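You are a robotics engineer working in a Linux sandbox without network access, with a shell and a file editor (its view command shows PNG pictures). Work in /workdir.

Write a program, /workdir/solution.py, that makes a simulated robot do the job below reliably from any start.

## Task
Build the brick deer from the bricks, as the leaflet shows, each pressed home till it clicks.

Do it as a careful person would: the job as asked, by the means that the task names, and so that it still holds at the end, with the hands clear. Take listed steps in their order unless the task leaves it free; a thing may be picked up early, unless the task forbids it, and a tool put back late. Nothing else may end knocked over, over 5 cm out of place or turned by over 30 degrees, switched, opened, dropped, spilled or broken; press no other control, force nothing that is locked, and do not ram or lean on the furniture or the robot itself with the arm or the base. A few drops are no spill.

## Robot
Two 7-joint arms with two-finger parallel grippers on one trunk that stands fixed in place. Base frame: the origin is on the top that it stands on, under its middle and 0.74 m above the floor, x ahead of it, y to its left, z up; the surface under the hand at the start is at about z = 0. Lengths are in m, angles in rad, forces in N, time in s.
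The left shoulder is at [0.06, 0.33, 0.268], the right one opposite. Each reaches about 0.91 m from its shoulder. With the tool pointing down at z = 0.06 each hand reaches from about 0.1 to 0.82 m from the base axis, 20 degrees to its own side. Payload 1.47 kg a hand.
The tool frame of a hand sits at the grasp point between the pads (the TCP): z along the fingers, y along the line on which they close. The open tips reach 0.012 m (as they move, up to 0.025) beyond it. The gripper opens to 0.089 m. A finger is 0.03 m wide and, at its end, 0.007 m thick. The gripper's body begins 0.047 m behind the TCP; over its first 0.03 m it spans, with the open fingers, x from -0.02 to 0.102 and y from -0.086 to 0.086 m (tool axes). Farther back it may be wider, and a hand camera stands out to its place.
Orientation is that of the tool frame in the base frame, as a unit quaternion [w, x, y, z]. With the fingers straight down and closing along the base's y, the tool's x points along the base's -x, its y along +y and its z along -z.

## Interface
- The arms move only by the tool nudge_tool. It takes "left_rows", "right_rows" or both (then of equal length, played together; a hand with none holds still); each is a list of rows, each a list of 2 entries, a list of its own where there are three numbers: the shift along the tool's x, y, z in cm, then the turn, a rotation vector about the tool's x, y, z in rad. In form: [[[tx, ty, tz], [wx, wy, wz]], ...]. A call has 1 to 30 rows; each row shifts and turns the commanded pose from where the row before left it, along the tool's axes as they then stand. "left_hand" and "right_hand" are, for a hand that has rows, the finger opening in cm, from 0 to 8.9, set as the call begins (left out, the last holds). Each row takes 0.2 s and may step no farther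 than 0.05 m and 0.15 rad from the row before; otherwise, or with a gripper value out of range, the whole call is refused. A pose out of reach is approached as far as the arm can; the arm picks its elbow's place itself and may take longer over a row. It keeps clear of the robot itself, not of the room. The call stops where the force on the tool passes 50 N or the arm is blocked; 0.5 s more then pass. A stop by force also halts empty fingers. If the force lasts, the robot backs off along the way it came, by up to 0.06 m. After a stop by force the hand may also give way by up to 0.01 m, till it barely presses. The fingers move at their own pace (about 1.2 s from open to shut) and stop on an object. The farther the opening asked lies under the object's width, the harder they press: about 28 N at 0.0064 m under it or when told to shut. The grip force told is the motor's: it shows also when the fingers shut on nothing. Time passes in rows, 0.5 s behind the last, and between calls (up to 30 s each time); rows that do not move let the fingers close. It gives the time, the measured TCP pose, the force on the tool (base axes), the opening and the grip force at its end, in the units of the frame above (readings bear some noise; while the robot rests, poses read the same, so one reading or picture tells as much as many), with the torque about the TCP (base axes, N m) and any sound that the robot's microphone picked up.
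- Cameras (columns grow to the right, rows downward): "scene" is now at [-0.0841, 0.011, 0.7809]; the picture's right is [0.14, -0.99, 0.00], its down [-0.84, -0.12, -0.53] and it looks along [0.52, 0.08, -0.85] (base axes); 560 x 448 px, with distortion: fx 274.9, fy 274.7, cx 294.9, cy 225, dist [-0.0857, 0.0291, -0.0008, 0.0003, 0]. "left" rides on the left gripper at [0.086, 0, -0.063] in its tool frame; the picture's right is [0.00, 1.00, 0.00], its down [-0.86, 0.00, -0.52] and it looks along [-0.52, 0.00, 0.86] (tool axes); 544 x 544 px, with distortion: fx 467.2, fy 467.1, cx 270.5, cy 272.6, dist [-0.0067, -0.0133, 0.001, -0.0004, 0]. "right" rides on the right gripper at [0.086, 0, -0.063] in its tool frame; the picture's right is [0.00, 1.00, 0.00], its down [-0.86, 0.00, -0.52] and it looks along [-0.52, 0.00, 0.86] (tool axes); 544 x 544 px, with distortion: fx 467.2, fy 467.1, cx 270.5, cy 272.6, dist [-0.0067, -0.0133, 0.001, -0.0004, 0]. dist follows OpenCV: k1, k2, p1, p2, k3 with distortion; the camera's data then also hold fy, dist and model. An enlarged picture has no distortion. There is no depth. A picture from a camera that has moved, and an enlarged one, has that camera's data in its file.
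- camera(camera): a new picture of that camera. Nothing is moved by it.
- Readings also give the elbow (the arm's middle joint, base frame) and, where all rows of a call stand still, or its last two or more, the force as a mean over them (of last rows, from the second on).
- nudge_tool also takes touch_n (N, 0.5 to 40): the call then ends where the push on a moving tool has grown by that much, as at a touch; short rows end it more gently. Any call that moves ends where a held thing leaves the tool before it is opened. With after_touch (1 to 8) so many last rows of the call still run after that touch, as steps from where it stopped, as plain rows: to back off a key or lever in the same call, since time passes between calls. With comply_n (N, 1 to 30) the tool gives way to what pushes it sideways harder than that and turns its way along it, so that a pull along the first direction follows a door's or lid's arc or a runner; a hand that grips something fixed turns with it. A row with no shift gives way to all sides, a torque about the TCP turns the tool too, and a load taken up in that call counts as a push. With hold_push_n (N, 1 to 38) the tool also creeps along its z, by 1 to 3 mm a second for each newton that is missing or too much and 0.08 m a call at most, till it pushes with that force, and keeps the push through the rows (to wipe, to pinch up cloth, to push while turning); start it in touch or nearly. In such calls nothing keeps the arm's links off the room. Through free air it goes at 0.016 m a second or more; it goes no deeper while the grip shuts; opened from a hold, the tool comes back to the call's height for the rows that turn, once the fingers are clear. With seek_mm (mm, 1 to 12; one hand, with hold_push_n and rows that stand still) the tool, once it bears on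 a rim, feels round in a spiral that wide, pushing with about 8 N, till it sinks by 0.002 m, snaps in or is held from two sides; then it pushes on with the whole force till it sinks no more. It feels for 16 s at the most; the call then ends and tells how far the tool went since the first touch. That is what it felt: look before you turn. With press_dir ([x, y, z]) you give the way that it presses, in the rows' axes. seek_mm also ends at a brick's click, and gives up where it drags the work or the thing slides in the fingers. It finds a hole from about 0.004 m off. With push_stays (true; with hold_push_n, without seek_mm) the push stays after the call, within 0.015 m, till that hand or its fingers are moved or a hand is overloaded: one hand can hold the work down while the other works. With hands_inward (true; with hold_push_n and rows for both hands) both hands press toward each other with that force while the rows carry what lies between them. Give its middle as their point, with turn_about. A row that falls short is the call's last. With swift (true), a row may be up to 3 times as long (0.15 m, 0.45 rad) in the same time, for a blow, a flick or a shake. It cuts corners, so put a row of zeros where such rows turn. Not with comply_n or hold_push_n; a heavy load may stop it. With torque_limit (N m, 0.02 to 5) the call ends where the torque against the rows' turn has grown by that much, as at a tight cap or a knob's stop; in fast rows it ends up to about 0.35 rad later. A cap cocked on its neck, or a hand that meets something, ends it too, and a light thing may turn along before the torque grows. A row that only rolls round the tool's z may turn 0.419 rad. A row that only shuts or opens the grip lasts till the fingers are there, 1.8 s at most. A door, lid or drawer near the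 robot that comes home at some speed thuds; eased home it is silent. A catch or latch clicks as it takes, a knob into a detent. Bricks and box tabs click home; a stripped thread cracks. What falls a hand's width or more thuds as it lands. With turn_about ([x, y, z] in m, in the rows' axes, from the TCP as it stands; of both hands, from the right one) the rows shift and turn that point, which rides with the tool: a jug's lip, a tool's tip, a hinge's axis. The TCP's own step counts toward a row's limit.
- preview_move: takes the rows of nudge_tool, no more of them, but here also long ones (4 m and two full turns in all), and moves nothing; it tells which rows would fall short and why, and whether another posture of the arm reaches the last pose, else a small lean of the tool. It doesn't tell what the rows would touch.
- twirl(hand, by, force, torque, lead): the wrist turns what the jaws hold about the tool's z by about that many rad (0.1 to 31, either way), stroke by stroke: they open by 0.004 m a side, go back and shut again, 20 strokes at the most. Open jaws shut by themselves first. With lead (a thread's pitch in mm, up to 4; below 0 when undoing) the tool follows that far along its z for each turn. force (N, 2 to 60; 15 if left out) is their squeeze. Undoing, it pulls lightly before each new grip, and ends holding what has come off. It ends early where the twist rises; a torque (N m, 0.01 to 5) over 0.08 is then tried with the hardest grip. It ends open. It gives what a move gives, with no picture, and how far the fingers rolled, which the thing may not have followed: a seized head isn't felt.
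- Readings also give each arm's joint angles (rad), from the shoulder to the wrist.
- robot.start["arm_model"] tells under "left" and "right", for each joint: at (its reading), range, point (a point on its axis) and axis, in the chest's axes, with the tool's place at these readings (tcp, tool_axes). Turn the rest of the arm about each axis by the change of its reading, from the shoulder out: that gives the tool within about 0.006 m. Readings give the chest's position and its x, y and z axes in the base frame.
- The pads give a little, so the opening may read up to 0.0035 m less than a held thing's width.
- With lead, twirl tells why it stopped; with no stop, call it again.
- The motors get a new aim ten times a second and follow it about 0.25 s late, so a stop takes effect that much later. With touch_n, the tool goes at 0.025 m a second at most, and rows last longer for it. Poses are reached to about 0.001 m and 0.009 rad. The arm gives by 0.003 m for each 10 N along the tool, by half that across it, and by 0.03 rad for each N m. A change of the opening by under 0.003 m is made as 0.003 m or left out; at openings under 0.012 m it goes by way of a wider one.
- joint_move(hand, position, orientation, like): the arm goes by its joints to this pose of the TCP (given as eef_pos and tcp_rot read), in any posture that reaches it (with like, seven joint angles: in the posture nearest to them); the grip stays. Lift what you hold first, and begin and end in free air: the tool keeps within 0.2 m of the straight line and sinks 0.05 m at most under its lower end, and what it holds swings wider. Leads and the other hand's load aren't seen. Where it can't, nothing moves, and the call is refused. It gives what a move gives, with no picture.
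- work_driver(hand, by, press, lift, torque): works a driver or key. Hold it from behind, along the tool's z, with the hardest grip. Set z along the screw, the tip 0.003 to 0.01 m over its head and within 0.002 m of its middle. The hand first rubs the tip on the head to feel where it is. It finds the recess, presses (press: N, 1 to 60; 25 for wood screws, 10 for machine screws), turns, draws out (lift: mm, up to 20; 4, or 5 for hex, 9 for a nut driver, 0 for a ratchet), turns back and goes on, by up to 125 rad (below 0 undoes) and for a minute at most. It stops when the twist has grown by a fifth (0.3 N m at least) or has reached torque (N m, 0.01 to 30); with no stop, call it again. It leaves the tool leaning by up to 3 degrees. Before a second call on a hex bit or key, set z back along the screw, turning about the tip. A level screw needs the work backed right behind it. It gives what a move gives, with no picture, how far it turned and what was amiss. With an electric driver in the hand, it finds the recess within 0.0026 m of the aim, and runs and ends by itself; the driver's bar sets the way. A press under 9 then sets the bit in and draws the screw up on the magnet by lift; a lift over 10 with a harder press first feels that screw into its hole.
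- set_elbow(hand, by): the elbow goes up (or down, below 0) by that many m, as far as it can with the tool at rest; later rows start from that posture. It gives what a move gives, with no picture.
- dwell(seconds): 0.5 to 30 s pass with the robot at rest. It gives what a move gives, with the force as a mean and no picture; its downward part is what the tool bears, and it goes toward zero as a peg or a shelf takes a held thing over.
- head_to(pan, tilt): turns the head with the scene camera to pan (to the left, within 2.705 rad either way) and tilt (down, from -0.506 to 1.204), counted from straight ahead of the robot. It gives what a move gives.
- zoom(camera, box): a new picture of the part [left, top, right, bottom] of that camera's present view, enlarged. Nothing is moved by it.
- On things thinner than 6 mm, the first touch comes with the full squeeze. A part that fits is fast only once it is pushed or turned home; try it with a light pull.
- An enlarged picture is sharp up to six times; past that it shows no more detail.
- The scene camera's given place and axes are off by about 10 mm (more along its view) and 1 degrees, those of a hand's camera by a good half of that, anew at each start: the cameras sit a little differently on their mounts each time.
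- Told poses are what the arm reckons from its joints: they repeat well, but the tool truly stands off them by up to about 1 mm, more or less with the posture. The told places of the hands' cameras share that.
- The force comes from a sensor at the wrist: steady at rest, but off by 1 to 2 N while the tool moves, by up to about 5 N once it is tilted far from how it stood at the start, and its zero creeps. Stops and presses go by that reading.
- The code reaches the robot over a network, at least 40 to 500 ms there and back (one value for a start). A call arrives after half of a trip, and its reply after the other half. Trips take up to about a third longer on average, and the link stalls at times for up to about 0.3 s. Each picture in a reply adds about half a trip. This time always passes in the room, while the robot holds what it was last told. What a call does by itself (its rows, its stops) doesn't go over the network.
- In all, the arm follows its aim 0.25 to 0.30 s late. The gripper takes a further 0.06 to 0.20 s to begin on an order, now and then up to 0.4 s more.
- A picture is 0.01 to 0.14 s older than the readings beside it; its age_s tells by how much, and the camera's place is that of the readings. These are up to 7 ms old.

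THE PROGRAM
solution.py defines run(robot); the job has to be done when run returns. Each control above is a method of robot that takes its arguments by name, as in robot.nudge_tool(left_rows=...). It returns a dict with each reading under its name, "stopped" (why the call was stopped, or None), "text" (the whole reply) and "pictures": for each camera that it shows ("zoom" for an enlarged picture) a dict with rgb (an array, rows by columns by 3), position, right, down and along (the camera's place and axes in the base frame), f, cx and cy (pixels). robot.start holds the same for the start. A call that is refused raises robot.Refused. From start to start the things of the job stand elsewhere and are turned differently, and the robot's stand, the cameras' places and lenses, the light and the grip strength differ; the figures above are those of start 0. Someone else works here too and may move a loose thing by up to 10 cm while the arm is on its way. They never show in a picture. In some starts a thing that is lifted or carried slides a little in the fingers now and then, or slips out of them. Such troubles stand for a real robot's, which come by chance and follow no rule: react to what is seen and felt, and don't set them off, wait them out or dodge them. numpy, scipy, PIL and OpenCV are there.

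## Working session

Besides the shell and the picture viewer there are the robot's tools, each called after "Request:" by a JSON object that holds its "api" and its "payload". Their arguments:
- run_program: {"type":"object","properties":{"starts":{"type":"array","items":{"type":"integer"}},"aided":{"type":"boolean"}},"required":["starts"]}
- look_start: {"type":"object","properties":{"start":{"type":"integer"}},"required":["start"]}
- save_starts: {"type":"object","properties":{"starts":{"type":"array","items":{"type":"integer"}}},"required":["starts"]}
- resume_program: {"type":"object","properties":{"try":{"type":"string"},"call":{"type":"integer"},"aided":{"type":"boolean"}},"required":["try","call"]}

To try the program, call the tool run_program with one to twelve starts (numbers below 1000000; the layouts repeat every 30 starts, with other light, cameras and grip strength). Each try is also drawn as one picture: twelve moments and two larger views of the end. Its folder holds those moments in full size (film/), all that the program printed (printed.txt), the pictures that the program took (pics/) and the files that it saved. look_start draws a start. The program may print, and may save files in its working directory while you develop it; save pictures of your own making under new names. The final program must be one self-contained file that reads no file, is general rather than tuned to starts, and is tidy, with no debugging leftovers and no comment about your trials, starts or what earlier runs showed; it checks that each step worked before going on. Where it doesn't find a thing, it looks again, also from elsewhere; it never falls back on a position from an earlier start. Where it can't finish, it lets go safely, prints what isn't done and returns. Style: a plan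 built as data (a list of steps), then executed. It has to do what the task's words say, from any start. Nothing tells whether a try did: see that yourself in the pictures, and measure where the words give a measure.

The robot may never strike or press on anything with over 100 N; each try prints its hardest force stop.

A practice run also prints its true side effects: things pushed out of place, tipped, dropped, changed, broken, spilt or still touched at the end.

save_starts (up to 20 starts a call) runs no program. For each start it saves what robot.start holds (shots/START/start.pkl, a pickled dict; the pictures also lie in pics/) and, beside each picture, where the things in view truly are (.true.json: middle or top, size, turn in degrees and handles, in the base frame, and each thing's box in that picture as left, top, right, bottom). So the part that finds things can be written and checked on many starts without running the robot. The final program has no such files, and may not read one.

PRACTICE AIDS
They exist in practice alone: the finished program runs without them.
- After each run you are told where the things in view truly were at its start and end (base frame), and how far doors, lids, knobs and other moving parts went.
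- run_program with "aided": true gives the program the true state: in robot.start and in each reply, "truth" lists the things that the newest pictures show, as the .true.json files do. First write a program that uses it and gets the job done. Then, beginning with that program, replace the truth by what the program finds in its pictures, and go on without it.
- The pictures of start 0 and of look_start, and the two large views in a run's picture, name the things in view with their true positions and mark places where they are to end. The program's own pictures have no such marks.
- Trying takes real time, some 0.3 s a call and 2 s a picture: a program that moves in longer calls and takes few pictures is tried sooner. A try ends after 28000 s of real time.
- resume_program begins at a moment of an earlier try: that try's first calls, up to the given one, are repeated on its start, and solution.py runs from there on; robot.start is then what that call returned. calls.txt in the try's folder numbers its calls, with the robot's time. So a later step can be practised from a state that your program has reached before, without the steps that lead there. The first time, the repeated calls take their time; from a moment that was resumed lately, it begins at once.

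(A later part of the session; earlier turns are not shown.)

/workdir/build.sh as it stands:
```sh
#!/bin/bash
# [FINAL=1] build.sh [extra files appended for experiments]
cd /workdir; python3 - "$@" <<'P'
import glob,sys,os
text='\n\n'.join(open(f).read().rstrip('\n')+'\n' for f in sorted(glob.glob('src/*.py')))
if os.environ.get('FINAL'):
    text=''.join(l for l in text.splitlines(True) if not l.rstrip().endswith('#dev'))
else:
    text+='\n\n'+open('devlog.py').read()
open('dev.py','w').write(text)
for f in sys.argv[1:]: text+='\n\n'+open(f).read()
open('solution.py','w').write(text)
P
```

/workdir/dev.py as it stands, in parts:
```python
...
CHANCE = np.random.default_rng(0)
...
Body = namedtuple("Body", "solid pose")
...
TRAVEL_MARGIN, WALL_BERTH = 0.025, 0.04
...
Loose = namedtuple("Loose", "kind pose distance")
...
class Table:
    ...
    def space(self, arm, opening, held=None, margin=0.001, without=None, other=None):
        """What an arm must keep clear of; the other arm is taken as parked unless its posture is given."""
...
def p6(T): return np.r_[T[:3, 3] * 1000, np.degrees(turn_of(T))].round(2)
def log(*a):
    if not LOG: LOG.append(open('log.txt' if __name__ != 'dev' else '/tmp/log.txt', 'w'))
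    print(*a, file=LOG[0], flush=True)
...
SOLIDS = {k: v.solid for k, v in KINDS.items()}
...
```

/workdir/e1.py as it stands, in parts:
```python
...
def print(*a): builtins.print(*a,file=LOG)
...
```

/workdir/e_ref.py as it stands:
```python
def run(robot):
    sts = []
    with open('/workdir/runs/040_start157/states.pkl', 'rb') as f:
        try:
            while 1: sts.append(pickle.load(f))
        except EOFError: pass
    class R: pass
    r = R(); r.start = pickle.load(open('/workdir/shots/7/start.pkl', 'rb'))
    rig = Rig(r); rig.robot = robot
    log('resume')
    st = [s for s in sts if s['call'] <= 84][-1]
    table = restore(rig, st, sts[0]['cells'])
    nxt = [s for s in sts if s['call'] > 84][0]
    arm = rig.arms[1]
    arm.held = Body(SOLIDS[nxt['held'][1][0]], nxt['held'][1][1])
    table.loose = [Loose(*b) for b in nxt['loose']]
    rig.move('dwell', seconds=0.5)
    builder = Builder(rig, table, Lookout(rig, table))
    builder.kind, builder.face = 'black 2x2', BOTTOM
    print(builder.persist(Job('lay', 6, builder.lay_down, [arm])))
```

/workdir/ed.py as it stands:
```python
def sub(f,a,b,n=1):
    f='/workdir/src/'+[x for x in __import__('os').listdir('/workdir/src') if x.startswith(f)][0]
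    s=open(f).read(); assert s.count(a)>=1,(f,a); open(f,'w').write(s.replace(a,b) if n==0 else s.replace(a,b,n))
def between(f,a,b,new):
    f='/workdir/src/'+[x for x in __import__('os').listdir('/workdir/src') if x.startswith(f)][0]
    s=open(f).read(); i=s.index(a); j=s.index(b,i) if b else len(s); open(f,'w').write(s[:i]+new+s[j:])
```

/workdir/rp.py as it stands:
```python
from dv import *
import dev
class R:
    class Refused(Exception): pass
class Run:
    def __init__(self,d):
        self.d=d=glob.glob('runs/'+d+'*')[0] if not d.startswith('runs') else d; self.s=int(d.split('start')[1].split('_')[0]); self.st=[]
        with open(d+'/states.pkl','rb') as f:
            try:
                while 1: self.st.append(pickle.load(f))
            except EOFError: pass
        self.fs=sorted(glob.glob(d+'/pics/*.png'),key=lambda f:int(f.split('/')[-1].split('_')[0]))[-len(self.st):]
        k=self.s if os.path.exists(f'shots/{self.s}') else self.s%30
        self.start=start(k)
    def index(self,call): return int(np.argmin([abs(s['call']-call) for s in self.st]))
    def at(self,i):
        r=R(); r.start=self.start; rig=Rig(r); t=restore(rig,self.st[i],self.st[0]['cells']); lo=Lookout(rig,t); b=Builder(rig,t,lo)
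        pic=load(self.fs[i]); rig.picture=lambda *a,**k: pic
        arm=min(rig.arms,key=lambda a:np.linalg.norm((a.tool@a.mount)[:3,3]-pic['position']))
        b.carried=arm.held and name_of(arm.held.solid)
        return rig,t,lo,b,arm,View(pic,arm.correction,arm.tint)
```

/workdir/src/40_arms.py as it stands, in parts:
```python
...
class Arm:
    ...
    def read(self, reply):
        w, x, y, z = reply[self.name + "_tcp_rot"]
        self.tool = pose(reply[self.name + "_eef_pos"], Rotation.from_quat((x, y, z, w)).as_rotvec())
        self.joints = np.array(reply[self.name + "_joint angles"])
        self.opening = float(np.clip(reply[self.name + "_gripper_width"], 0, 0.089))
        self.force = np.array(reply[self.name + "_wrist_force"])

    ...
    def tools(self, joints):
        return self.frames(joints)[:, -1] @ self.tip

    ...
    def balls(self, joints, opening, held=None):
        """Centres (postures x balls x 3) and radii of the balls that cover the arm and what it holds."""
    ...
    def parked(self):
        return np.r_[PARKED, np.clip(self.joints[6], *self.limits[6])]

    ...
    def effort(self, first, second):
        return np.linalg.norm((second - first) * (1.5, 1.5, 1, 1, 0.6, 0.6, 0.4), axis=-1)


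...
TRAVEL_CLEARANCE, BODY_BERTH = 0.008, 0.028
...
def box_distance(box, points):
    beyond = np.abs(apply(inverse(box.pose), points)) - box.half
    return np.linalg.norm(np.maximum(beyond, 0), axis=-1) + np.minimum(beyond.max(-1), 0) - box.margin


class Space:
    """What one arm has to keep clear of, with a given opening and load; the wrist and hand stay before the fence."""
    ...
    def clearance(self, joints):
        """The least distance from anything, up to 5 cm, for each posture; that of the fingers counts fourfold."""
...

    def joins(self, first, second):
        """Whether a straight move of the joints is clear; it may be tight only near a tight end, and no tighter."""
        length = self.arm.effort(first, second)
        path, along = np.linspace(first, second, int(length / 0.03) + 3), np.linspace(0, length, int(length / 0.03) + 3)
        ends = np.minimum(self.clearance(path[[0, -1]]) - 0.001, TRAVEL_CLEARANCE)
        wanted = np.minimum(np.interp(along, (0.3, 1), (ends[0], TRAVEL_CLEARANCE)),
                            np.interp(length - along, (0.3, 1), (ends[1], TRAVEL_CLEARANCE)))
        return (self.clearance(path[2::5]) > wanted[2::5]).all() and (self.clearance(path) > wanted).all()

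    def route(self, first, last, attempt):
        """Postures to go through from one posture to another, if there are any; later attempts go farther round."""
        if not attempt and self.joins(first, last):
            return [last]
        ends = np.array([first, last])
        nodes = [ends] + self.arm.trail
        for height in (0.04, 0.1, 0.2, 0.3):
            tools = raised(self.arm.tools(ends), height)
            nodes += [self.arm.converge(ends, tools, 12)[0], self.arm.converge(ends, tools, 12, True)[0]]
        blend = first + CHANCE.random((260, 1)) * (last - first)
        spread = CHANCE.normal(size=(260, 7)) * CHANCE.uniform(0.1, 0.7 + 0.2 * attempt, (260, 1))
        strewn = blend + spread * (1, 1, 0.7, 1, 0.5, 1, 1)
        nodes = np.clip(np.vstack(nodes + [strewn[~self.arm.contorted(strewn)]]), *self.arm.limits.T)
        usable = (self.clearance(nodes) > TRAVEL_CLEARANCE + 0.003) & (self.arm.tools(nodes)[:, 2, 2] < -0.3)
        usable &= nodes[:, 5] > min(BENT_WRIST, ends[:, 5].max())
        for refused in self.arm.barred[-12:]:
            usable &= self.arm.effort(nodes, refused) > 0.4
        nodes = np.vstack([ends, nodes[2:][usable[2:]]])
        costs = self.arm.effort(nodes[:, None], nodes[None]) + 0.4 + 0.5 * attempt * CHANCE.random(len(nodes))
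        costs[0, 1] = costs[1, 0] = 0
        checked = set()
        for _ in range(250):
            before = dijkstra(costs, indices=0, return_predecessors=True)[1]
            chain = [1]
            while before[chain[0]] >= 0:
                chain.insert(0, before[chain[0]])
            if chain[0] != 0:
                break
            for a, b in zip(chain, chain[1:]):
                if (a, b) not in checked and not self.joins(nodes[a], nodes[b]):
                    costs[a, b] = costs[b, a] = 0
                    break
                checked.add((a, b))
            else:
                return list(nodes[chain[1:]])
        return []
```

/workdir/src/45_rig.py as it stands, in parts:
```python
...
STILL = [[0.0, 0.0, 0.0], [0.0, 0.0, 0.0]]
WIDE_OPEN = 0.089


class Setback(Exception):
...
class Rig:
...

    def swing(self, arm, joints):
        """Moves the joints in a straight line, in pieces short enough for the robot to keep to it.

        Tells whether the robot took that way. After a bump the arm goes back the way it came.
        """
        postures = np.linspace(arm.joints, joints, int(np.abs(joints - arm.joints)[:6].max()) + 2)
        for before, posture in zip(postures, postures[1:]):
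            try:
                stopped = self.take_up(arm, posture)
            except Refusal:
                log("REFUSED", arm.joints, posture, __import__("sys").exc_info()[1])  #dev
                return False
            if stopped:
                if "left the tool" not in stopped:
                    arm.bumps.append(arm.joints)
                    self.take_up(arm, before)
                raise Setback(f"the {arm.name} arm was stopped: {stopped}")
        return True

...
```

```bash
cd /workdir; cut -c1-420 runs/041_start157/log.txt | head -50
```

```text
resume
STEP lay call 1
 lay [400.9  145.52   0.    -0.    -0.   135.  ] (0, 0, -1) -0.55
SETBACK there is no clear way for the right arm
STEP lay call 1
 lay [400.9  145.52   0.    -0.     0.     0.  ] (0, 0, -1) -0.55
SETBACK there is no clear way for the right arm
STEP lay call 1
 lay [400.9  145.52   0.    -0.    -0.   135.  ] (0, 0, -1) -0.55
SETBACK there is no clear way for the right arm
STEP lay call 1
 lay [ 339.88 -234.32    0.     -0.     -0.     90.  ] (0, 0, -1) -0.55
SETBACK there is no clear way for the right arm
STEP lay call 1
 lay [ 400.9   145.52    0.      0.      0.   -180.  ] (0, 0, -1) -0.55
SETBACK there is no clear way for the right arm
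STEP lay call 1
 lay [160.47 -13.84   0.    -0.    -0.   135.  ] (0, 0, -1) -0.55
SETBACK there is no clear way for the right arm
```

```bash
cd /workdir; cat > t59.py <<'E'
from rp import *
import time
r=Run('runs/040_start157')
i=[k for k,s in enumerate(r.st) if s['call']<=84][-1]
rig,t,lo,b,arm,view=r.at(i)
nxt=r.st[i+1]
arm=rig.arms[1]
arm.held=Body(dev.SOLIDS[nxt['held'][1][0]], nxt['held'][1][1]); arm.opening=0.0316
t.loose=[Loose(*x) for x in nxt['loose']]
arm.joints=np.array([1.059,0.791,1.157,1.838,-1.154,1.539,-0.586]); arm.tool=arm.tools(arm.joints[None])[0]
node=np.array([1.0716,0.1786,0.6719,2.2271,-0.9545,1.3643,0.0977])
goal=nxt['arms'][1]['joints']
print(p6(arm.tool), p6(arm.tools(node[None])[0]), goal, p6(arm.tools(goal[None])[0]))
sp=t.space(arm,arm.opening,arm.held,TRAVEL_MARGIN,other=rig.arms[0].joints)
print(sp.clearance(np.linspace(arm.joints,node,12)))
print(sp.clearance(np.linspace(arm.joints,goal,12)))
c,rad=arm.balls(arm.joints[None],arm.opening,arm.held); c=c[0]
for name,bx in enumerate(sp.boxes):
    d=box_distance(bx,c)-rad
    if d[5:].min()<0.03: print('box',name,d[5:].min(),5+d[5:].argmin())
d=np.linalg.norm(c[:,None]-sp.balls[None,:,:3],axis=2)-rad[:,None]-sp.balls[None,:,3]
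for k in np.argsort(d.min(1))[:6]: print('ball',k,c[k],d[k].min(),d[k].argmin(),sp.balls[d[k].argmin()])
for a in range(6):
    t0=time.time(); ro=sp.route(arm.joints,goal,a); print(a,len(ro),round(time.time()-t0,1),ro[:1])
E
./build.sh; python3 t59.py
```

```text
[-37.8  168.68 104.07  -4.81 148.53   1.29] [168.44  75.01 159.62  61.03 114.86  19.08] [ 1.562 -0.553 -0.749  2.848 -1.058  1.131 -0.763] [ 309.96 -204.34  105.09   57.38  138.83  -16.04]
[0.007  0.0071 0.0064 0.0053 0.0053 0.0054 0.0065 0.009  0.0069 0.007  0.0096 0.0146]
[0.007  0.0057 0.0072 0.0047 0.0188 0.0293 0.05   0.05   0.05   0.05   0.05   0.05  ]
box 7 0.025936950727120812 69
ball 19 [-0.0867  0.1695  0.3635] 0.010983169680303148 33 [0.0081 0.2525 0.3912 0.078 ]
ball 17 [-0.0234  0.0679  0.4024] 0.016495129268911647 12 [-0.0789  0.      0.3906  0.03  ]
ball 18 [-0.0468  0.1302  0.3886] 0.018035274895063444 33 [0.0081 0.2525 0.3912 0.078 ]
ball 16 [0.011  0.0383 0.4241] 0.03129569412255317 12 [-0.0789  0.      0.3906  0.03  ]
ball 20 [-0.1095  0.1221  0.3475] 0.05595303207207154 11 [-0.0717  0.      0.3648  0.03  ]
ball 51 [-0.0483  0.1761  0.2069] 0.05679182065505077 31 [0.0634 0.255  0.268  0.08  ]
0 2 0.1 [array([ 1.1635, -0.0293,  0.2262,  2.4952, -1.0846,  1.4964, -0.8488])]
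1 0 0.2 []
2 0 0.2 []
3 0 0.2 []
4 0 0.2 []
5 0 0.2 []
```

```bash
cd /workdir; cat > /tmp/e.py <<'E'
import sys; sys.path.insert(0,'/workdir')
from ed import *
sub('40','''    def route(self, first, last, attempt):''','''    def way_out(self, posture, towards):
        """Postures that lead step by step out of a tight place, best towards another posture."""
        steps = [posture]
        while len(steps) < 16 and self.clearance(steps[-1][None])[0] < 0.04:
            near = np.clip(steps[-1] + 0.07 * CHANCE.normal(size=(60, 7)), *self.arm.limits.T)
            steps.append(near[np.argmax(self.clearance(near) - 0.02 * self.arm.effort(near, towards))])
        return steps[1:]

    def route(self, first, last, attempt):''')
sub('40','''        nodes = [ends] + self.arm.trail
''','''        nodes = [ends] + self.arm.trail
        if attempt:
            nodes += self.way_out(first, last) + self.way_out(last, first)
''')
E
python3 /tmp/e.py; ./build.sh; cat >> t59.py <<'E'
for k in range(3):
    w=np.array(sp.way_out(arm.joints,goal)); print(sp.clearance(w))
print([len(sp.route(arm.joints,goal,1+k%5)) for k in range(20)])
print([len(sp.route(arm.joints,arm.parked(),1+k%5)) for k in range(20)])
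print([len(sp.route(goal,arm.joints,1+k%5)) for k in range(20)])
E
python3 t59.py | tail -14
```

```text
ball 20 [-0.1095  0.1221  0.3475] 0.05595303207207154 11 [-0.0717  0.      0.3648  0.03  ]
ball 51 [-0.0483  0.1761  0.2069] 0.05679182065505077 31 [0.0634 0.255  0.268  0.08  ]
0 2 0.1 [array([ 1.1635, -0.0293,  0.2262,  2.4952, -1.0846,  1.4964, -0.8488])]
1 0 0.2 []
2 2 0.2 [array([ 1.1754, -0.2841,  0.0079,  2.6762, -0.8949,  1.1339, -0.6602])]
3 0 0.7 []
4 0 0.2 []
5 0 0.2 []
[0.007  0.0073 0.0111 0.0107 0.0098 0.0094 0.0202 0.0314 0.0488]
[0.0108 0.0112 0.0146 0.0178 0.023  0.0255 0.0259 0.0287 0.0293 0.0269 0.0266 0.0245 0.0285 0.0281 0.0257]
[0.0153 0.0195 0.0259 0.0315 0.0392 0.0407]
[3, 0, 0, 0, 0, 0, 0, 0, 4, 3, 0, 0, 3, 0, 0, 0, 2, 0, 0, 0]
[0, 0, 0, 0, 0, 0, 0, 0, 0, 0, 0, 0, 0, 3, 0, 0, 0, 0, 0, 0]
[0, 3, 0, 0, 0, 0, 3, 0, 0, 0, 0, 0, 2, 0, 0, 0, 0, 3, 0, 0]
```

```bash
cd /workdir; cat > /tmp/e.py <<'E'
import sys; sys.path.insert(0,'/workdir')
from ed import *
sub('40','''        for _ in range(250):''','''        for _ in range(250 + 400 * attempt):''')
E
python3 /tmp/e.py; ./build.sh; cat >> t59.py <<'E'
t0=time.time()
dev.Space.way_out=lambda *a: []
print([len(sp.route(arm.joints,goal,1+k%5)) for k in range(20)])
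print([len(sp.route(arm.joints,arm.parked(),1+k%5)) for k in range(20)])
print([len(sp.route(goal,arm.joints,1+k%5)) for k in range(20)])
print(time.time()-t0)
E
time python3 t59.py | tail -7
```

```text
[3, 0, 0, 0, 0, 0, 0, 0, 4, 3, 0, 0, 3, 0, 0, 0, 2, 0, 0, 0]
[4, 0, 0, 0, 0, 0, 0, 0, 0, 0, 4, 0, 0, 3, 0, 0, 0, 0, 0, 0]
[0, 3, 0, 0, 0, 0, 3, 0, 0, 0, 0, 0, 2, 0, 5, 0, 0, 3, 0, 0]
[0, 2, 0, 0, 0, 0, 0, 0, 0, 0, 0, 0, 0, 0, 0, 0, 0, 0, 0, 2]
[0, 0, 0, 0, 0, 0, 0, 0, 0, 0, 0, 0, 0, 0, 0, 0, 0, 0, 0, 0]
[0, 2, 0, 0, 0, 2, 0, 0, 0, 0, 0, 0, 0, 0, 0, 0, 0, 2, 0, 0]
18.19965386390686
real	1m53.070s
user	2m45.514s
sys	0m0.112s
```

```bash
cd /workdir; cat > t60.py <<'E'
exec(open('t59.py').read().split("print(p6(arm.tool)")[0])
sp=t.space(arm,arm.opening,arm.held,TRAVEL_MARGIN,other=rig.arms[0].joints)
def make(cap,w,sig,n):
    def way_out(self, posture, towards):
        steps = [posture]
        while len(steps) < 16 and self.clearance(steps[-1][None])[0] < 0.04:
            near = np.clip(steps[-1] + sig * CHANCE.normal(size=(n, 7)), *self.arm.limits.T)
            steps.append(near[np.argmax(np.minimum(self.clearance(near),cap) - w * self.arm.effort(near, towards))])
        return steps[1:]
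    return way_out
for par in [(0.015,0.02,0.07,60),(0.015,0.03,0.05,150),(0.013,0.01,0.07,200),(0.02,0.04,0.05,200)]:
    dev.Space.way_out=make(*par); t0=time.time()
    print(par); w=np.array(sp.way_out(arm.joints,goal)); print(sp.clearance(w), arm.effort(w,goal))
    print([len(sp.route(arm.joints,goal,1)) for k in range(12)],[len(sp.route(arm.joints,arm.parked(),1)) for k in range(12)],[len(sp.route(goal,arm.joints,1)) for k in range(12)],round(time.time()-t0,1))
E
OMP_NUM_THREADS=1 python3 t60.py
```

```text
(0.015, 0.02, 0.07, 60)
[0.0115 0.0115 0.0152 0.0152 0.0156 0.0141 0.0213 0.0161 0.0192 0.0179 0.0166 0.0166 0.0208 0.0143 0.0203] [3.0569 3.0723 3.0426 3.074  3.1644 3.0287 3.0214 2.9662 2.9877 3.0235 2.9346 2.9987 3.0581 2.9686 2.959 ]
[2, 0, 0, 0, 0, 0, 0, 0, 0, 0, 0, 0] [0, 0, 0, 4, 0, 0, 0, 0, 0, 0, 3, 0] [3, 2, 0, 2, 0, 2, 0, 0, 0, 0, 0, 0] 49.1
(0.015, 0.03, 0.05, 150)
[0.0127 0.0108 0.0156 0.0159 0.016  0.0162 0.0138 0.0147 0.0166 0.0156 0.0138 0.0154 0.0137 0.0136 0.0129] [3.0527 2.961  3.0077 2.9424 2.9613 2.9646 2.8997 2.8356 2.8599 2.86   2.8613 2.8377 2.8026 2.771  2.7196]
[0, 0, 0, 3, 0, 3, 3, 2, 2, 3, 0, 0] [0, 0, 0, 0, 0, 0, 0, 0, 0, 0, 0, 0] [2, 2, 0, 3, 3, 0, 2, 3, 0, 0, 2, 2] 31.0
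(0.013, 0.01, 0.07, 200)
[0.01   0.0118 0.0161 0.0144 0.0141 0.0136 0.0191 0.0143 0.0131 0.0141 0.0132 0.013  0.0135 0.0151 0.0133] [3.0544 3.1024 3.118  3.0481 3.0221 3.021  3.0373 2.9778 2.8723 2.8097 2.7829 2.6636 2.736  2.6358 2.6531]
[0, 3, 0, 2, 0, 0, 0, 0, 2, 0, 0, 2] [0, 0, 0, 0, 5, 0, 0, 0, 5, 0, 0, 0] [2, 0, 0, 0, 0, 0, 0, 2, 0, 0, 0, 0] 55.1
(0.02, 0.04, 0.05, 200)
[0.0078 0.0096 0.0104 0.015  0.0114 0.0106 0.0112 0.0126 0.0113 0.0109 0.0119 0.0179 0.0211 0.0314 0.05  ] [2.9354 2.8205 2.7971 2.828  2.7005 2.6564 2.5699 2.4748 2.4291 2.3091 2.2676 2.191  2.0522 1.9123 1.7516]
[0, 0, 0, 0, 0, 0, 0, 2, 0, 0, 0, 2] [0, 0, 0, 0, 0, 0, 0, 0, 0, 5, 0, 0] [2, 0, 0, 0, 2, 2, 0, 2, 0, 2, 2, 0] 27.5
```

```bash
cd /workdir; python3 - <<'E'
s=open('e_ref.py').read()
s=s[:s.index("    builder = Builder")]+'''    node=np.array([1.0716,0.1786,0.6719,2.2271,-0.9545,1.3643,0.0977])
    sp=table.space(arm,arm.opening,arm.held,TRAVEL_MARGIN,other=rig.arms[0].joints)
    log(rig.swing(arm,node))
    for k,p in enumerate(np.linspace(arm.joints,node,7)[1:]):
        ok=rig.swing(arm,p); log(k,ok,arm.joints,p,sp.clearance(arm.joints[None]))
'''
open('e_ref2.py','w').write(s)
E
./build.sh e_ref2.py
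```

```text
(no output)
```

Request:
{"api": "resume_program", "payload": {"try": "040_start157", "call": 84}}

```text
start 157: the program ran to its end; ended at 158 s after 8 calls; force stops 0; side effects: buck is still touched; picture: runs/042_start157/film.png
truly, at the start (base frame, m): green base plate middle [0.471, -0.024, 0.005], turned -15.0 degrees; black two-by-two brick middle [0.481, 0.128, 0.012], turned 50.0 degrees; black two-by-two brick middle [0.004, 0.174, 0.012], turned 94.0 degrees; brown two-by-two brick middle [0.551, 0.079, 0.012], turned -90.0 degrees; brown two-by-two brick middle [0.122, -0.225, 0.012], turned -144.0 degrees; brown two-by-six brick middle [0.642, 0.133, 0.012], turned 94.0 degrees; white two-by-two sloped brick middle [0.288, 0.079, 0.012], turned 114.0 degrees; white two-by-two brick middle [0.286, -0.056, 0.012], turned 31.0 degrees; brown two-by-two brick middle [0.153, 0.092, 0.012], turned 120.0 degrees; brown two-by-three brick middle [0.152, 0.215, 0.012], turned 50.0 degrees; brown two-by-four building plate middle [0.611, -0.017, 0.005], turned -141.0 degrees; beige one-by-two brick middle [0.174, -0.18, 0.012], turned 177.0 degrees; beige one-by-two brick middle [0.521, -0.168, 0.012], turned 125.0 degrees; beige one-by-four building plate middle [0.457, -0.202, 0.005], turned 7.0 degrees; beige one-by-four building plate middle [0.273, 0.011, 0.005], turned 29.0 degrees; leaflet middle [0.452, 0.329, 0.133], turned -4.0 degrees
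truly, at the end (base frame, m): green base plate middle [0.47, -0.024, 0.005], turned -15.0 degrees; black two-by-two brick middle [0.501, -0.032, 0.018], turned -15.0 degrees; black two-by-two brick middle [0.183, 0.073, 0.146], turned 46.0 degrees; brown two-by-two brick middle [0.551, 0.079, 0.012], turned -90.0 degrees; brown two-by-two brick middle [0.122, -0.225, 0.012], turned -144.0 degrees; brown two-by-six brick middle [0.642, 0.133, 0.012], turned 94.0 degrees; white two-by-two sloped brick middle [0.288, 0.079, 0.012], turned 114.0 degrees; white two-by-two brick middle [0.286, -0.056, 0.012], turned 31.0 degrees; brown two-by-two brick middle [0.153, 0.092, 0.012], turned 120.0 degrees; brown two-by-three brick middle [0.152, 0.215, 0.012], turned 50.0 degrees; brown two-by-four building plate middle [0.611, -0.017, 0.005], turned -141.0 degrees; beige one-by-two brick middle [0.174, -0.18, 0.012], turned 177.0 degrees; beige one-by-two brick middle [0.521, -0.168, 0.012], turned 125.0 degrees; beige one-by-four building plate middle [0.457, -0.202, 0.005], turned 7.0 degrees; beige one-by-four building plate middle [0.273, 0.011, 0.005], turned 29.0 degrees; leaflet middle [0.452, 0.329, 0.133], turned -4.0 degrees
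```

```bash
cd /workdir; cut -c1-520 runs/042_start157/log.txt | head -50
```

```text
resume
REFUSED [ 1.061  0.792  1.157  1.833 -1.154  1.539 -0.588] [ 1.0716  0.1786  0.6719  2.2271 -0.9545  1.3643  0.0977] joint_move was refused: it found no way there; nothing moved
False
0 True [ 1.056  0.698  1.087  1.895 -1.124  1.52  -0.476] [ 1.0628  0.6898  1.0761  1.8987 -1.1207  1.5099 -0.4737] [0.0051]
1 True [ 1.07   0.585  0.991  1.965 -1.087  1.48  -0.356] [ 1.0645  0.5875  0.9953  1.9644 -1.0875  1.4808 -0.3594] [0.0043]
2 True [ 1.051  0.492  0.932  2.03  -1.059  1.459 -0.239] [ 1.0663  0.4853  0.9144  2.0301 -1.0542  1.4516 -0.2451] [0.0049]
3 True [ 1.077  0.379  0.822  2.096 -1.018  1.419 -0.133] [ 1.0681  0.3831  0.8336  2.0957 -1.021   1.4225 -0.1309] [0.0084]
4 True [ 1.066  0.283  0.757  2.159 -0.988  1.398 -0.021] [ 1.0698  0.2808  0.7528  2.1614 -0.9878  1.3934 -0.0166] [0.0079]
5 True [ 1.018  0.188  0.73   2.224 -0.962  1.377  0.106] [ 1.0716  0.1786  0.6719  2.2271 -0.9545  1.3643  0.0977] [0.0151]
```

```bash
cd /workdir; cat > /tmp/e.py <<'E'
import sys; sys.path.insert(0,'/workdir')
from ed import *
between('40','    def way_out(self','    def route(self','')
sub('40','''        if attempt:
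            nodes += self.way_out(first, last) + self.way_out(last, first)
''','')
sub('40','range(250 + 400 * attempt)','range(250)')
sub('45','''    def swing(self, arm, joints):
        """Moves the joints in a straight line, in pieces short enough for the robot to keep to it.

        Tells whether the robot took that way. After a bump the arm goes back the way it came.
        """
        postures = np.linspace(arm.joints, joints, int(np.abs(joints - arm.joints)[:6].max()) + 2)
''','''    def swing(self, arm, joints, piece=LONG_PIECE):
        """Moves the joints in a straight line, in pieces short enough for the robot to keep to it.

        Tells whether the robot took that way, if need be in shorter pieces. After a bump the arm goes back.
        """
        postures = np.linspace(arm.joints, joints, int(np.abs(joints - arm.joints)[:6].max() / piece) + 2)
''')
sub('45','''  #dev
                return False
''','''  #dev
                return piece > SHORT_PIECE and self.swing(arm, joints, SHORT_PIECE)
''')
sub('45','''WIDE_OPEN = 0.089
''','''WIDE_OPEN = 0.089
LONG_PIECE, SHORT_PIECE = 1.0, 0.12
''')
E
python3 /tmp/e.py; diff -r src_040 src; python3 - <<'E'
s=open('/workdir/e_ref.py').read()
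s=s.replace("    builder = Builder","    arm.trail=[np.array([1.0716,0.1786,0.6719,2.2271,-0.9545,1.3643,0.0977])]\n    builder = Builder")
open('/workdir/e_ref.py','w').write(s)
E
./build.sh e_ref.py; grep -h REFUSED runs/03[5-9]*/log.txt runs/040*/log.txt | sort | uniq -c | sort -rn | head -20 | cut -c1-200
```

```text
diff -r src_040/40_arms.py src/40_arms.py
75c75,77
<         self.unrest, self.shunned, self.bumps, self.tried, self.trail = 0.0, [], [], [], []
---
>         self.unrest = 0.0
>         self.shunned, self.barred, self.bumps = [], [], []
>         self.tried, self.trail = [], []
287c289
<         """Postures to go through from one posture to another, or None; later attempts go farther round."""
---
>         """Postures to go through from one posture to another, if there are any; later attempts go farther round."""
300a303,304
>         for refused in self.arm.barred[-12:]:
>             usable &= self.arm.effort(nodes, refused) > 0.4
319c323
<         return None
---
>         return []
diff -r src_040/45_rig.py src/45_rig.py
4a5
> LONG_PIECE, SHORT_PIECE = 1.0, 0.12
85c86
<     def swing(self, arm, joints):
---
>     def swing(self, arm, joints, piece=LONG_PIECE):
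88c89
<         Tells whether the robot took that way. After a bump the arm goes back the way it came.
---
>         Tells whether the robot took that way, if need be in shorter pieces. After a bump the arm goes back.
90c91
<         postures = np.linspace(arm.joints, joints, int(np.abs(joints - arm.joints)[:6].max()) + 2)
---
>         postures = np.linspace(arm.joints, joints, int(np.abs(joints - arm.joints)[:6].max() / piece) + 2)
95,96c96,97
<                 log("REFUSED", arm.joints, posture)  #dev
<                 return False
---
>                 log("REFUSED", arm.joints, posture, __import__("sys").exc_info()[1])  #dev
>                 return piece > SHORT_PIECE and self.swing(arm, joints, SHORT_PIECE)
diff -r src_040/55_bricks.py src/55_bricks.py
195a196,197
>     leaflet_rim = grown(view.mask([Body(LEAFLET, table.leaflet)]), 0.009 * scale + 5)
>     busy &= grown(~grown(~busy, 0.004 * scale), 0.004 * scale) | ~leaflet_rim
214c216
<         covered = view.clear(np.argwhere(halo)[:, ::-1]).mean() < 0.98
---
>         covered = view.clear(np.argwhere(halo)[:, ::-1]).mean() < (0.7 if best[0] in table.fallen else 0.98)
diff -r src_040/60_table.py src/60_table.py
129c129,130
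<         boxes = POST_BOXES + [Box(self.leaflet @ SHEET @ pose((0.06, 0, 0.1485)), (0.06, 0.21, 0.1485), 0.015),
---
>         berth = 0.003 + 3 * arm.padding
>         boxes = POST_BOXES + [Box(self.leaflet @ SHEET @ pose((0.06, 0, 0.1485)), (0.06, 0.21, 0.1485), berth),
131c132
<         boxes += [box_around(Body(CUP, cup), 0.02) for cup in self.cups]
---
>         boxes += [box_around(Body(CUP, cup), berth + 0.005) for cup in self.cups]
diff -r src_040/65_lookout.py src/65_lookout.py
19c19,20
<             if route is not None and all(table.rig.swing(mover, posture) for posture in route):
---
>             left = list(itertools.dropwhile(lambda posture: table.rig.swing(mover, posture), route))
>             if route and not left:
21a23
>             mover.barred += left[:-1][:1]
     58 REFUSED [ 1.059  0.791  1.157  1.838 -1.154  1.539 -0.586] [ 1.0716  0.1786  0.6719  2.2271 -0.9545  1.3643  0.0977]
      1 REFUSED [ 0.801 -0.574  0.028  1.553  0.25   2.615 -0.728] [ 1.6417 -0.7375 -0.2418  1.8367  0.3647  3.0267 -1.4723]
      1 REFUSED [ 0.731  0.728  0.738  1.29  -0.469  1.309  2.417] [ 0.8662  0.8315  0.7637  1.3711 -0.5882  1.1709  2.4004]
      1 REFUSED [ 0.724  0.702  0.696  1.241 -0.403  1.248  2.217] [ 0.8662  0.8315  0.7637  1.3711 -0.5882  1.1709  2.4004]
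      1 REFUSED [ 0.723  0.784  0.759  1.251 -0.466  1.075  2.285] [ 0.8662  0.8315  0.7637  1.3711 -0.5882  1.1709  2.4004]
      1 REFUSED [ 0.712  0.822  0.75   1.312 -0.501  0.991  2.302] [ 0.8662  0.8315  0.7637  1.3711 -0.5882  1.1709  2.4004]
      1 REFUSED [ 0.684  0.667  0.693  1.449 -0.417  1.203  2.29 ] [ 0.8662  0.8315  0.7637  1.3711 -0.5882  1.1709  2.4004]
      1 REFUSED [ 0.45   0.37   0.567  1.546 -0.18   1.557  1.944] [ 0.8662  0.8315  0.7637  1.3711 -0.5882  1.1709  2.4004]
```

Request:
{"api": "resume_program", "payload": {"try": "040_start157", "call": 84}}

```text
start 157: the program ran to its end; ended at 152 s after 1 calls; force stops 0; side effects: buck is still touched; picture: runs/043_start157/film.png
truly, at the start (base frame, m): green base plate middle [0.471, -0.024, 0.005], turned -15.0 degrees; black two-by-two brick middle [0.481, 0.128, 0.012], turned 50.0 degrees; black two-by-two brick middle [0.004, 0.174, 0.012], turned 94.0 degrees; brown two-by-two brick middle [0.551, 0.079, 0.012], turned -90.0 degrees; brown two-by-two brick middle [0.122, -0.225, 0.012], turned -144.0 degrees; brown two-by-six brick middle [0.642, 0.133, 0.012], turned 94.0 degrees; white two-by-two sloped brick middle [0.288, 0.079, 0.012], turned 114.0 degrees; white two-by-two brick middle [0.286, -0.056, 0.012], turned 31.0 degrees; brown two-by-two brick middle [0.153, 0.092, 0.012], turned 120.0 degrees; brown two-by-three brick middle [0.152, 0.215, 0.012], turned 50.0 degrees; brown two-by-four building plate middle [0.611, -0.017, 0.005], turned -141.0 degrees; beige one-by-two brick middle [0.174, -0.18, 0.012], turned 177.0 degrees; beige one-by-two brick middle [0.521, -0.168, 0.012], turned 125.0 degrees; beige one-by-four building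 plate middle [0.457, -0.202, 0.005], turned 7.0 degrees; beige one-by-four building plate middle [0.273, 0.011, 0.005], turned 29.0 degrees; leaflet middle [0.452, 0.329, 0.133], turned -4.0 degrees
truly, at the end (base frame, m): green base plate middle [0.47, -0.024, 0.005], turned -15.0 degrees; black two-by-two brick middle [0.501, -0.032, 0.018], turned -15.0 degrees; black two-by-two brick middle [-0.029, 0.17, 0.087], turned 94.0 degrees; brown two-by-two brick middle [0.551, 0.079, 0.012], turned -90.0 degrees; brown two-by-two brick middle [0.122, -0.225, 0.012], turned -144.0 degrees; brown two-by-six brick middle [0.642, 0.133, 0.012], turned 94.0 degrees; white two-by-two sloped brick middle [0.288, 0.079, 0.012], turned 114.0 degrees; white two-by-two brick middle [0.286, -0.056, 0.012], turned 31.0 degrees; brown two-by-two brick middle [0.153, 0.092, 0.012], turned 120.0 degrees; brown two-by-three brick middle [0.152, 0.215, 0.012], turned 50.0 degrees; brown two-by-four building plate middle [0.611, -0.017, 0.005], turned -141.0 degrees; beige one-by-two brick middle [0.174, -0.18, 0.012], turned 177.0 degrees; beige one-by-two brick middle [0.521, -0.168, 0.012], turned 125.0 degrees; beige one-by-four building plate middle [0.457, -0.202, 0.005], turned 7.0 degrees; beige one-by-four building plate middle [0.273, 0.011, 0.005], turned 29.0 degrees; plastic cup middle [-0.08, 0.37, 0.048], turned 0.0 degrees
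lay: there is no clear way for the right arm
lay: there is no clear way for the right arm
lay: there is no clear way for the right arm
lay: there is no clear way for the right arm
lay: there is no clear way for the right arm
lay: there is no clear way for the right arm
False
```

```bash
cd /workdir; cut -c1-320 runs/043_start157/log.txt | head -50
```

```text
resume
STEP lay call 1
 lay [400.9  145.52   0.    -0.    -0.   135.  ] (0, 0, -1) -0.55
SETBACK there is no clear way for the right arm
STEP lay call 1
 lay [400.9  145.52   0.    -0.     0.     0.  ] (0, 0, -1) -0.55
SETBACK there is no clear way for the right arm
STEP lay call 1
 lay [400.9  145.52   0.    -0.    -0.   135.  ] (0, 0, -1) -0.55
SETBACK there is no clear way for the right arm
STEP lay call 1
 lay [ 340.09 -154.32    0.     -0.     -0.     90.  ] (0, 0, -1) -0.55
SETBACK there is no clear way for the right arm
STEP lay call 1
 lay [ 400.9   145.52    0.      0.      0.   -180.  ] (0, 0, -1) -0.55
SETBACK there is no clear way for the right arm
STEP lay call 1
 lay [160.47 -13.84   0.    -0.    -0.   135.  ] (0, 0, -1) -0.55
SETBACK there is no clear way for the right arm
```

```bash
cd /workdir; cat > /tmp/e.py <<'E'
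import sys; sys.path.insert(0,'/workdir')
from ed import *
between('40','    def joins(self','        ends = np.array([first, last])','''    def joins(self, first, second, least):
        """Whether a straight move of the joints has the least clearance; near a tight end it may be as tight."""
        length = self.arm.effort(first, second)
        path, along = np.linspace(first, second, int(length / 0.03) + 3), np.linspace(0, length, int(length / 0.03) + 3)
        ends = np.minimum(self.clearance(path[[0, -1]]) - 0.001, least)
        wanted = np.minimum(np.interp(along, (0.3, 1), (ends[0], least)),
                            np.interp(length - along, (0.3, 1), (ends[1], least)))
        return (self.clearance(path[2::5]) > wanted[2::5]).all() and (self.clearance(path) > wanted).all()

    def route(self, first, last, attempt):
        """Postures to go through from one to another, if there are any; later attempts go farther round and closer by."""
        least = TRAVEL_CLEARANCE - 0.0012 * attempt
        if not attempt and self.joins(first, last, least):
            return [last]
''')
sub('40','"""Postures to go through from one to another, if there are any; later attempts go farther round and closer by."""','"""Postures that lead from one to another, if there are any; later attempts go farther round and closer by."""')
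sub('40','(self.clearance(nodes) > TRAVEL_CLEARANCE + 0.003)','(self.clearance(nodes) > least + 0.003)')
sub('40','self.joins(nodes[a], nodes[b])','self.joins(nodes[a], nodes[b], least)')
E
python3 /tmp/e.py; grep -n "joins\|TRAVEL_CLEAR" src/*.py; ./build.sh;  cat > t60.py <<'E'
exec(open('t59.py').read().split("print(p6(arm.tool)")[0])
arm.joints=np.array([1.061,0.792,1.157,1.833,-1.154,1.539,-0.588])
sp=t.space(arm,arm.opening,arm.held,TRAVEL_MARGIN,other=rig.arms[0].joints)
for a in range(6):
    print(a,[len(sp.route(arm.joints,goal,a)) for k in range(12)],[len(sp.route(arm.joints,arm.parked(),a)) for k in range(12)],[len(sp.route(goal,arm.joints,a)) for k in range(12)])
E
OMP_NUM_THREADS=1 python3 t60.py; ./build.sh e_ref.py
```

```text
src/40_arms.py:209:TRAVEL_CLEARANCE, BODY_BERTH = 0.008, 0.028
src/40_arms.py:279:    def joins(self, first, second, least):
src/40_arms.py:290:        least = TRAVEL_CLEARANCE - 0.0012 * attempt
src/40_arms.py:291:        if not attempt and self.joins(first, last, least):
src/40_arms.py:318:                if (a, b) not in checked and not self.joins(nodes[a], nodes[b], least):
0 [2, 0, 0, 0, 0, 0, 0, 0, 0, 0, 0, 2] [0, 0, 0, 0, 0, 0, 0, 0, 0, 0, 0, 0] [0, 0, 0, 2, 0, 0, 0, 0, 0, 0, 0, 2]
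1 [0, 0, 0, 0, 0, 0, 0, 0, 0, 0, 2, 0] [0, 0, 0, 0, 0, 0, 0, 0, 0, 0, 0, 0] [0, 0, 0, 0, 0, 0, 0, 0, 0, 0, 0, 2]
2 [0, 0, 2, 0, 0, 2, 0, 0, 0, 2, 2, 0] [0, 0, 0, 0, 0, 0, 0, 0, 0, 0, 0, 0] [0, 2, 0, 2, 0, 0, 0, 3, 2, 0, 0, 0]
3 [0, 0, 2, 0, 2, 0, 0, 2, 0, 0, 0, 2] [0, 0, 0, 0, 0, 0, 0, 0, 0, 0, 0, 0] [2, 0, 2, 2, 2, 2, 0, 0, 0, 2, 0, 0]
4 [0, 2, 0, 0, 2, 3, 0, 3, 0, 2, 2, 2] [0, 0, 0, 0, 0, 0, 0, 0, 0, 0, 0, 0] [0, 0, 0, 2, 2, 2, 0, 2, 0, 0, 2, 2]
5 [2, 2, 2, 2, 2, 2, 2, 2, 2, 2, 2, 2] [0, 3, 0, 0, 0, 0, 0, 0, 0, 0, 0, 0] [2, 2, 2, 2, 2, 2, 2, 2, 2, 2, 2, 2]
```

Request:
{"api": "resume_program", "payload": {"try": "040_start157", "call": 84}}

```text
start 157: the program ran to its end; ended at 178 s after 18 calls; force stops 0; side effects: none; picture: runs/044_start157/film.png
truly, at the start (base frame, m): green base plate middle [0.471, -0.024, 0.005], turned -15.0 degrees; black two-by-two brick middle [0.481, 0.128, 0.012], turned 50.0 degrees; black two-by-two brick middle [0.004, 0.174, 0.012], turned 94.0 degrees; brown two-by-two brick middle [0.551, 0.079, 0.012], turned -90.0 degrees; brown two-by-two brick middle [0.122, -0.225, 0.012], turned -144.0 degrees; brown two-by-six brick middle [0.642, 0.133, 0.012], turned 94.0 degrees; white two-by-two sloped brick middle [0.288, 0.079, 0.012], turned 114.0 degrees; white two-by-two brick middle [0.286, -0.056, 0.012], turned 31.0 degrees; brown two-by-two brick middle [0.153, 0.092, 0.012], turned 120.0 degrees; brown two-by-three brick middle [0.152, 0.215, 0.012], turned 50.0 degrees; brown two-by-four building plate middle [0.611, -0.017, 0.005], turned -141.0 degrees; beige one-by-two brick middle [0.174, -0.18, 0.012], turned 177.0 degrees; beige one-by-two brick middle [0.521, -0.168, 0.012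], turned 125.0 degrees; beige one-by-four building plate middle [0.457, -0.202, 0.005], turned 7.0 degrees; beige one-by-four building plate middle [0.273, 0.011, 0.005], turned 29.0 degrees; leaflet middle [0.452, 0.329, 0.133], turned -4.0 degrees
truly, at the end (base frame, m): green base plate middle [0.47, -0.024, 0.005], turned -15.0 degrees; black two-by-two brick middle [0.501, -0.032, 0.018], turned -15.0 degrees; black two-by-two brick middle [0.402, 0.144, 0.012], turned -135.0 degrees; brown two-by-two brick middle [0.551, 0.079, 0.012], turned -90.0 degrees; brown two-by-two brick middle [0.122, -0.225, 0.012], turned -144.0 degrees; white two-by-two sloped brick middle [0.288, 0.079, 0.012], turned 114.0 degrees; white two-by-two brick middle [0.286, -0.056, 0.012], turned 31.0 degrees; brown two-by-two brick middle [0.153, 0.092, 0.012], turned 120.0 degrees; brown two-by-three brick middle [0.152, 0.215, 0.012], turned 50.0 degrees; brown two-by-four building plate middle [0.611, -0.017, 0.005], turned -141.0 degrees; beige one-by-two brick middle [0.174, -0.18, 0.012], turned 177.0 degrees; beige one-by-two brick middle [0.521, -0.168, 0.012], turned 125.0 degrees; beige one-by-four building plate middle [0.457, -0.202, 0.005], turned 7.0 degrees; beige one-by-four building plate middle [0.273, 0.011, 0.005], turned 29.0 degrees; leaflet middle [0.452, 0.329, 0.133], turned -4.0 degrees
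True
```

```bash
cd /workdir; cut -c1-320 runs/044_start157/log.txt | head -50
```

```text
resume
STEP lay call 1
 lay [400.9  145.52   0.    -0.    -0.   135.  ] (0, 0, -1) -0.55
REFUSED [ 1.061  0.792  1.157  1.833 -1.154  1.539 -0.588] [ 1.0716  0.1786  0.6719  2.2271 -0.9545  1.3643  0.0977] joint_move was refused: it found no way there; nothing moved
  travel right 3 0.02 [0.05 0.05]
  survey right 0 2 known 11 green 0.0
  laid [ 0.54  0.5   0.76 -0.14  0.03  0.12] [0.3 0.4 0.8]
```

```bash
cd /workdir; ./build.sh; rm -rf src_045; cp -r src src_045
```

```text
(no output)
```

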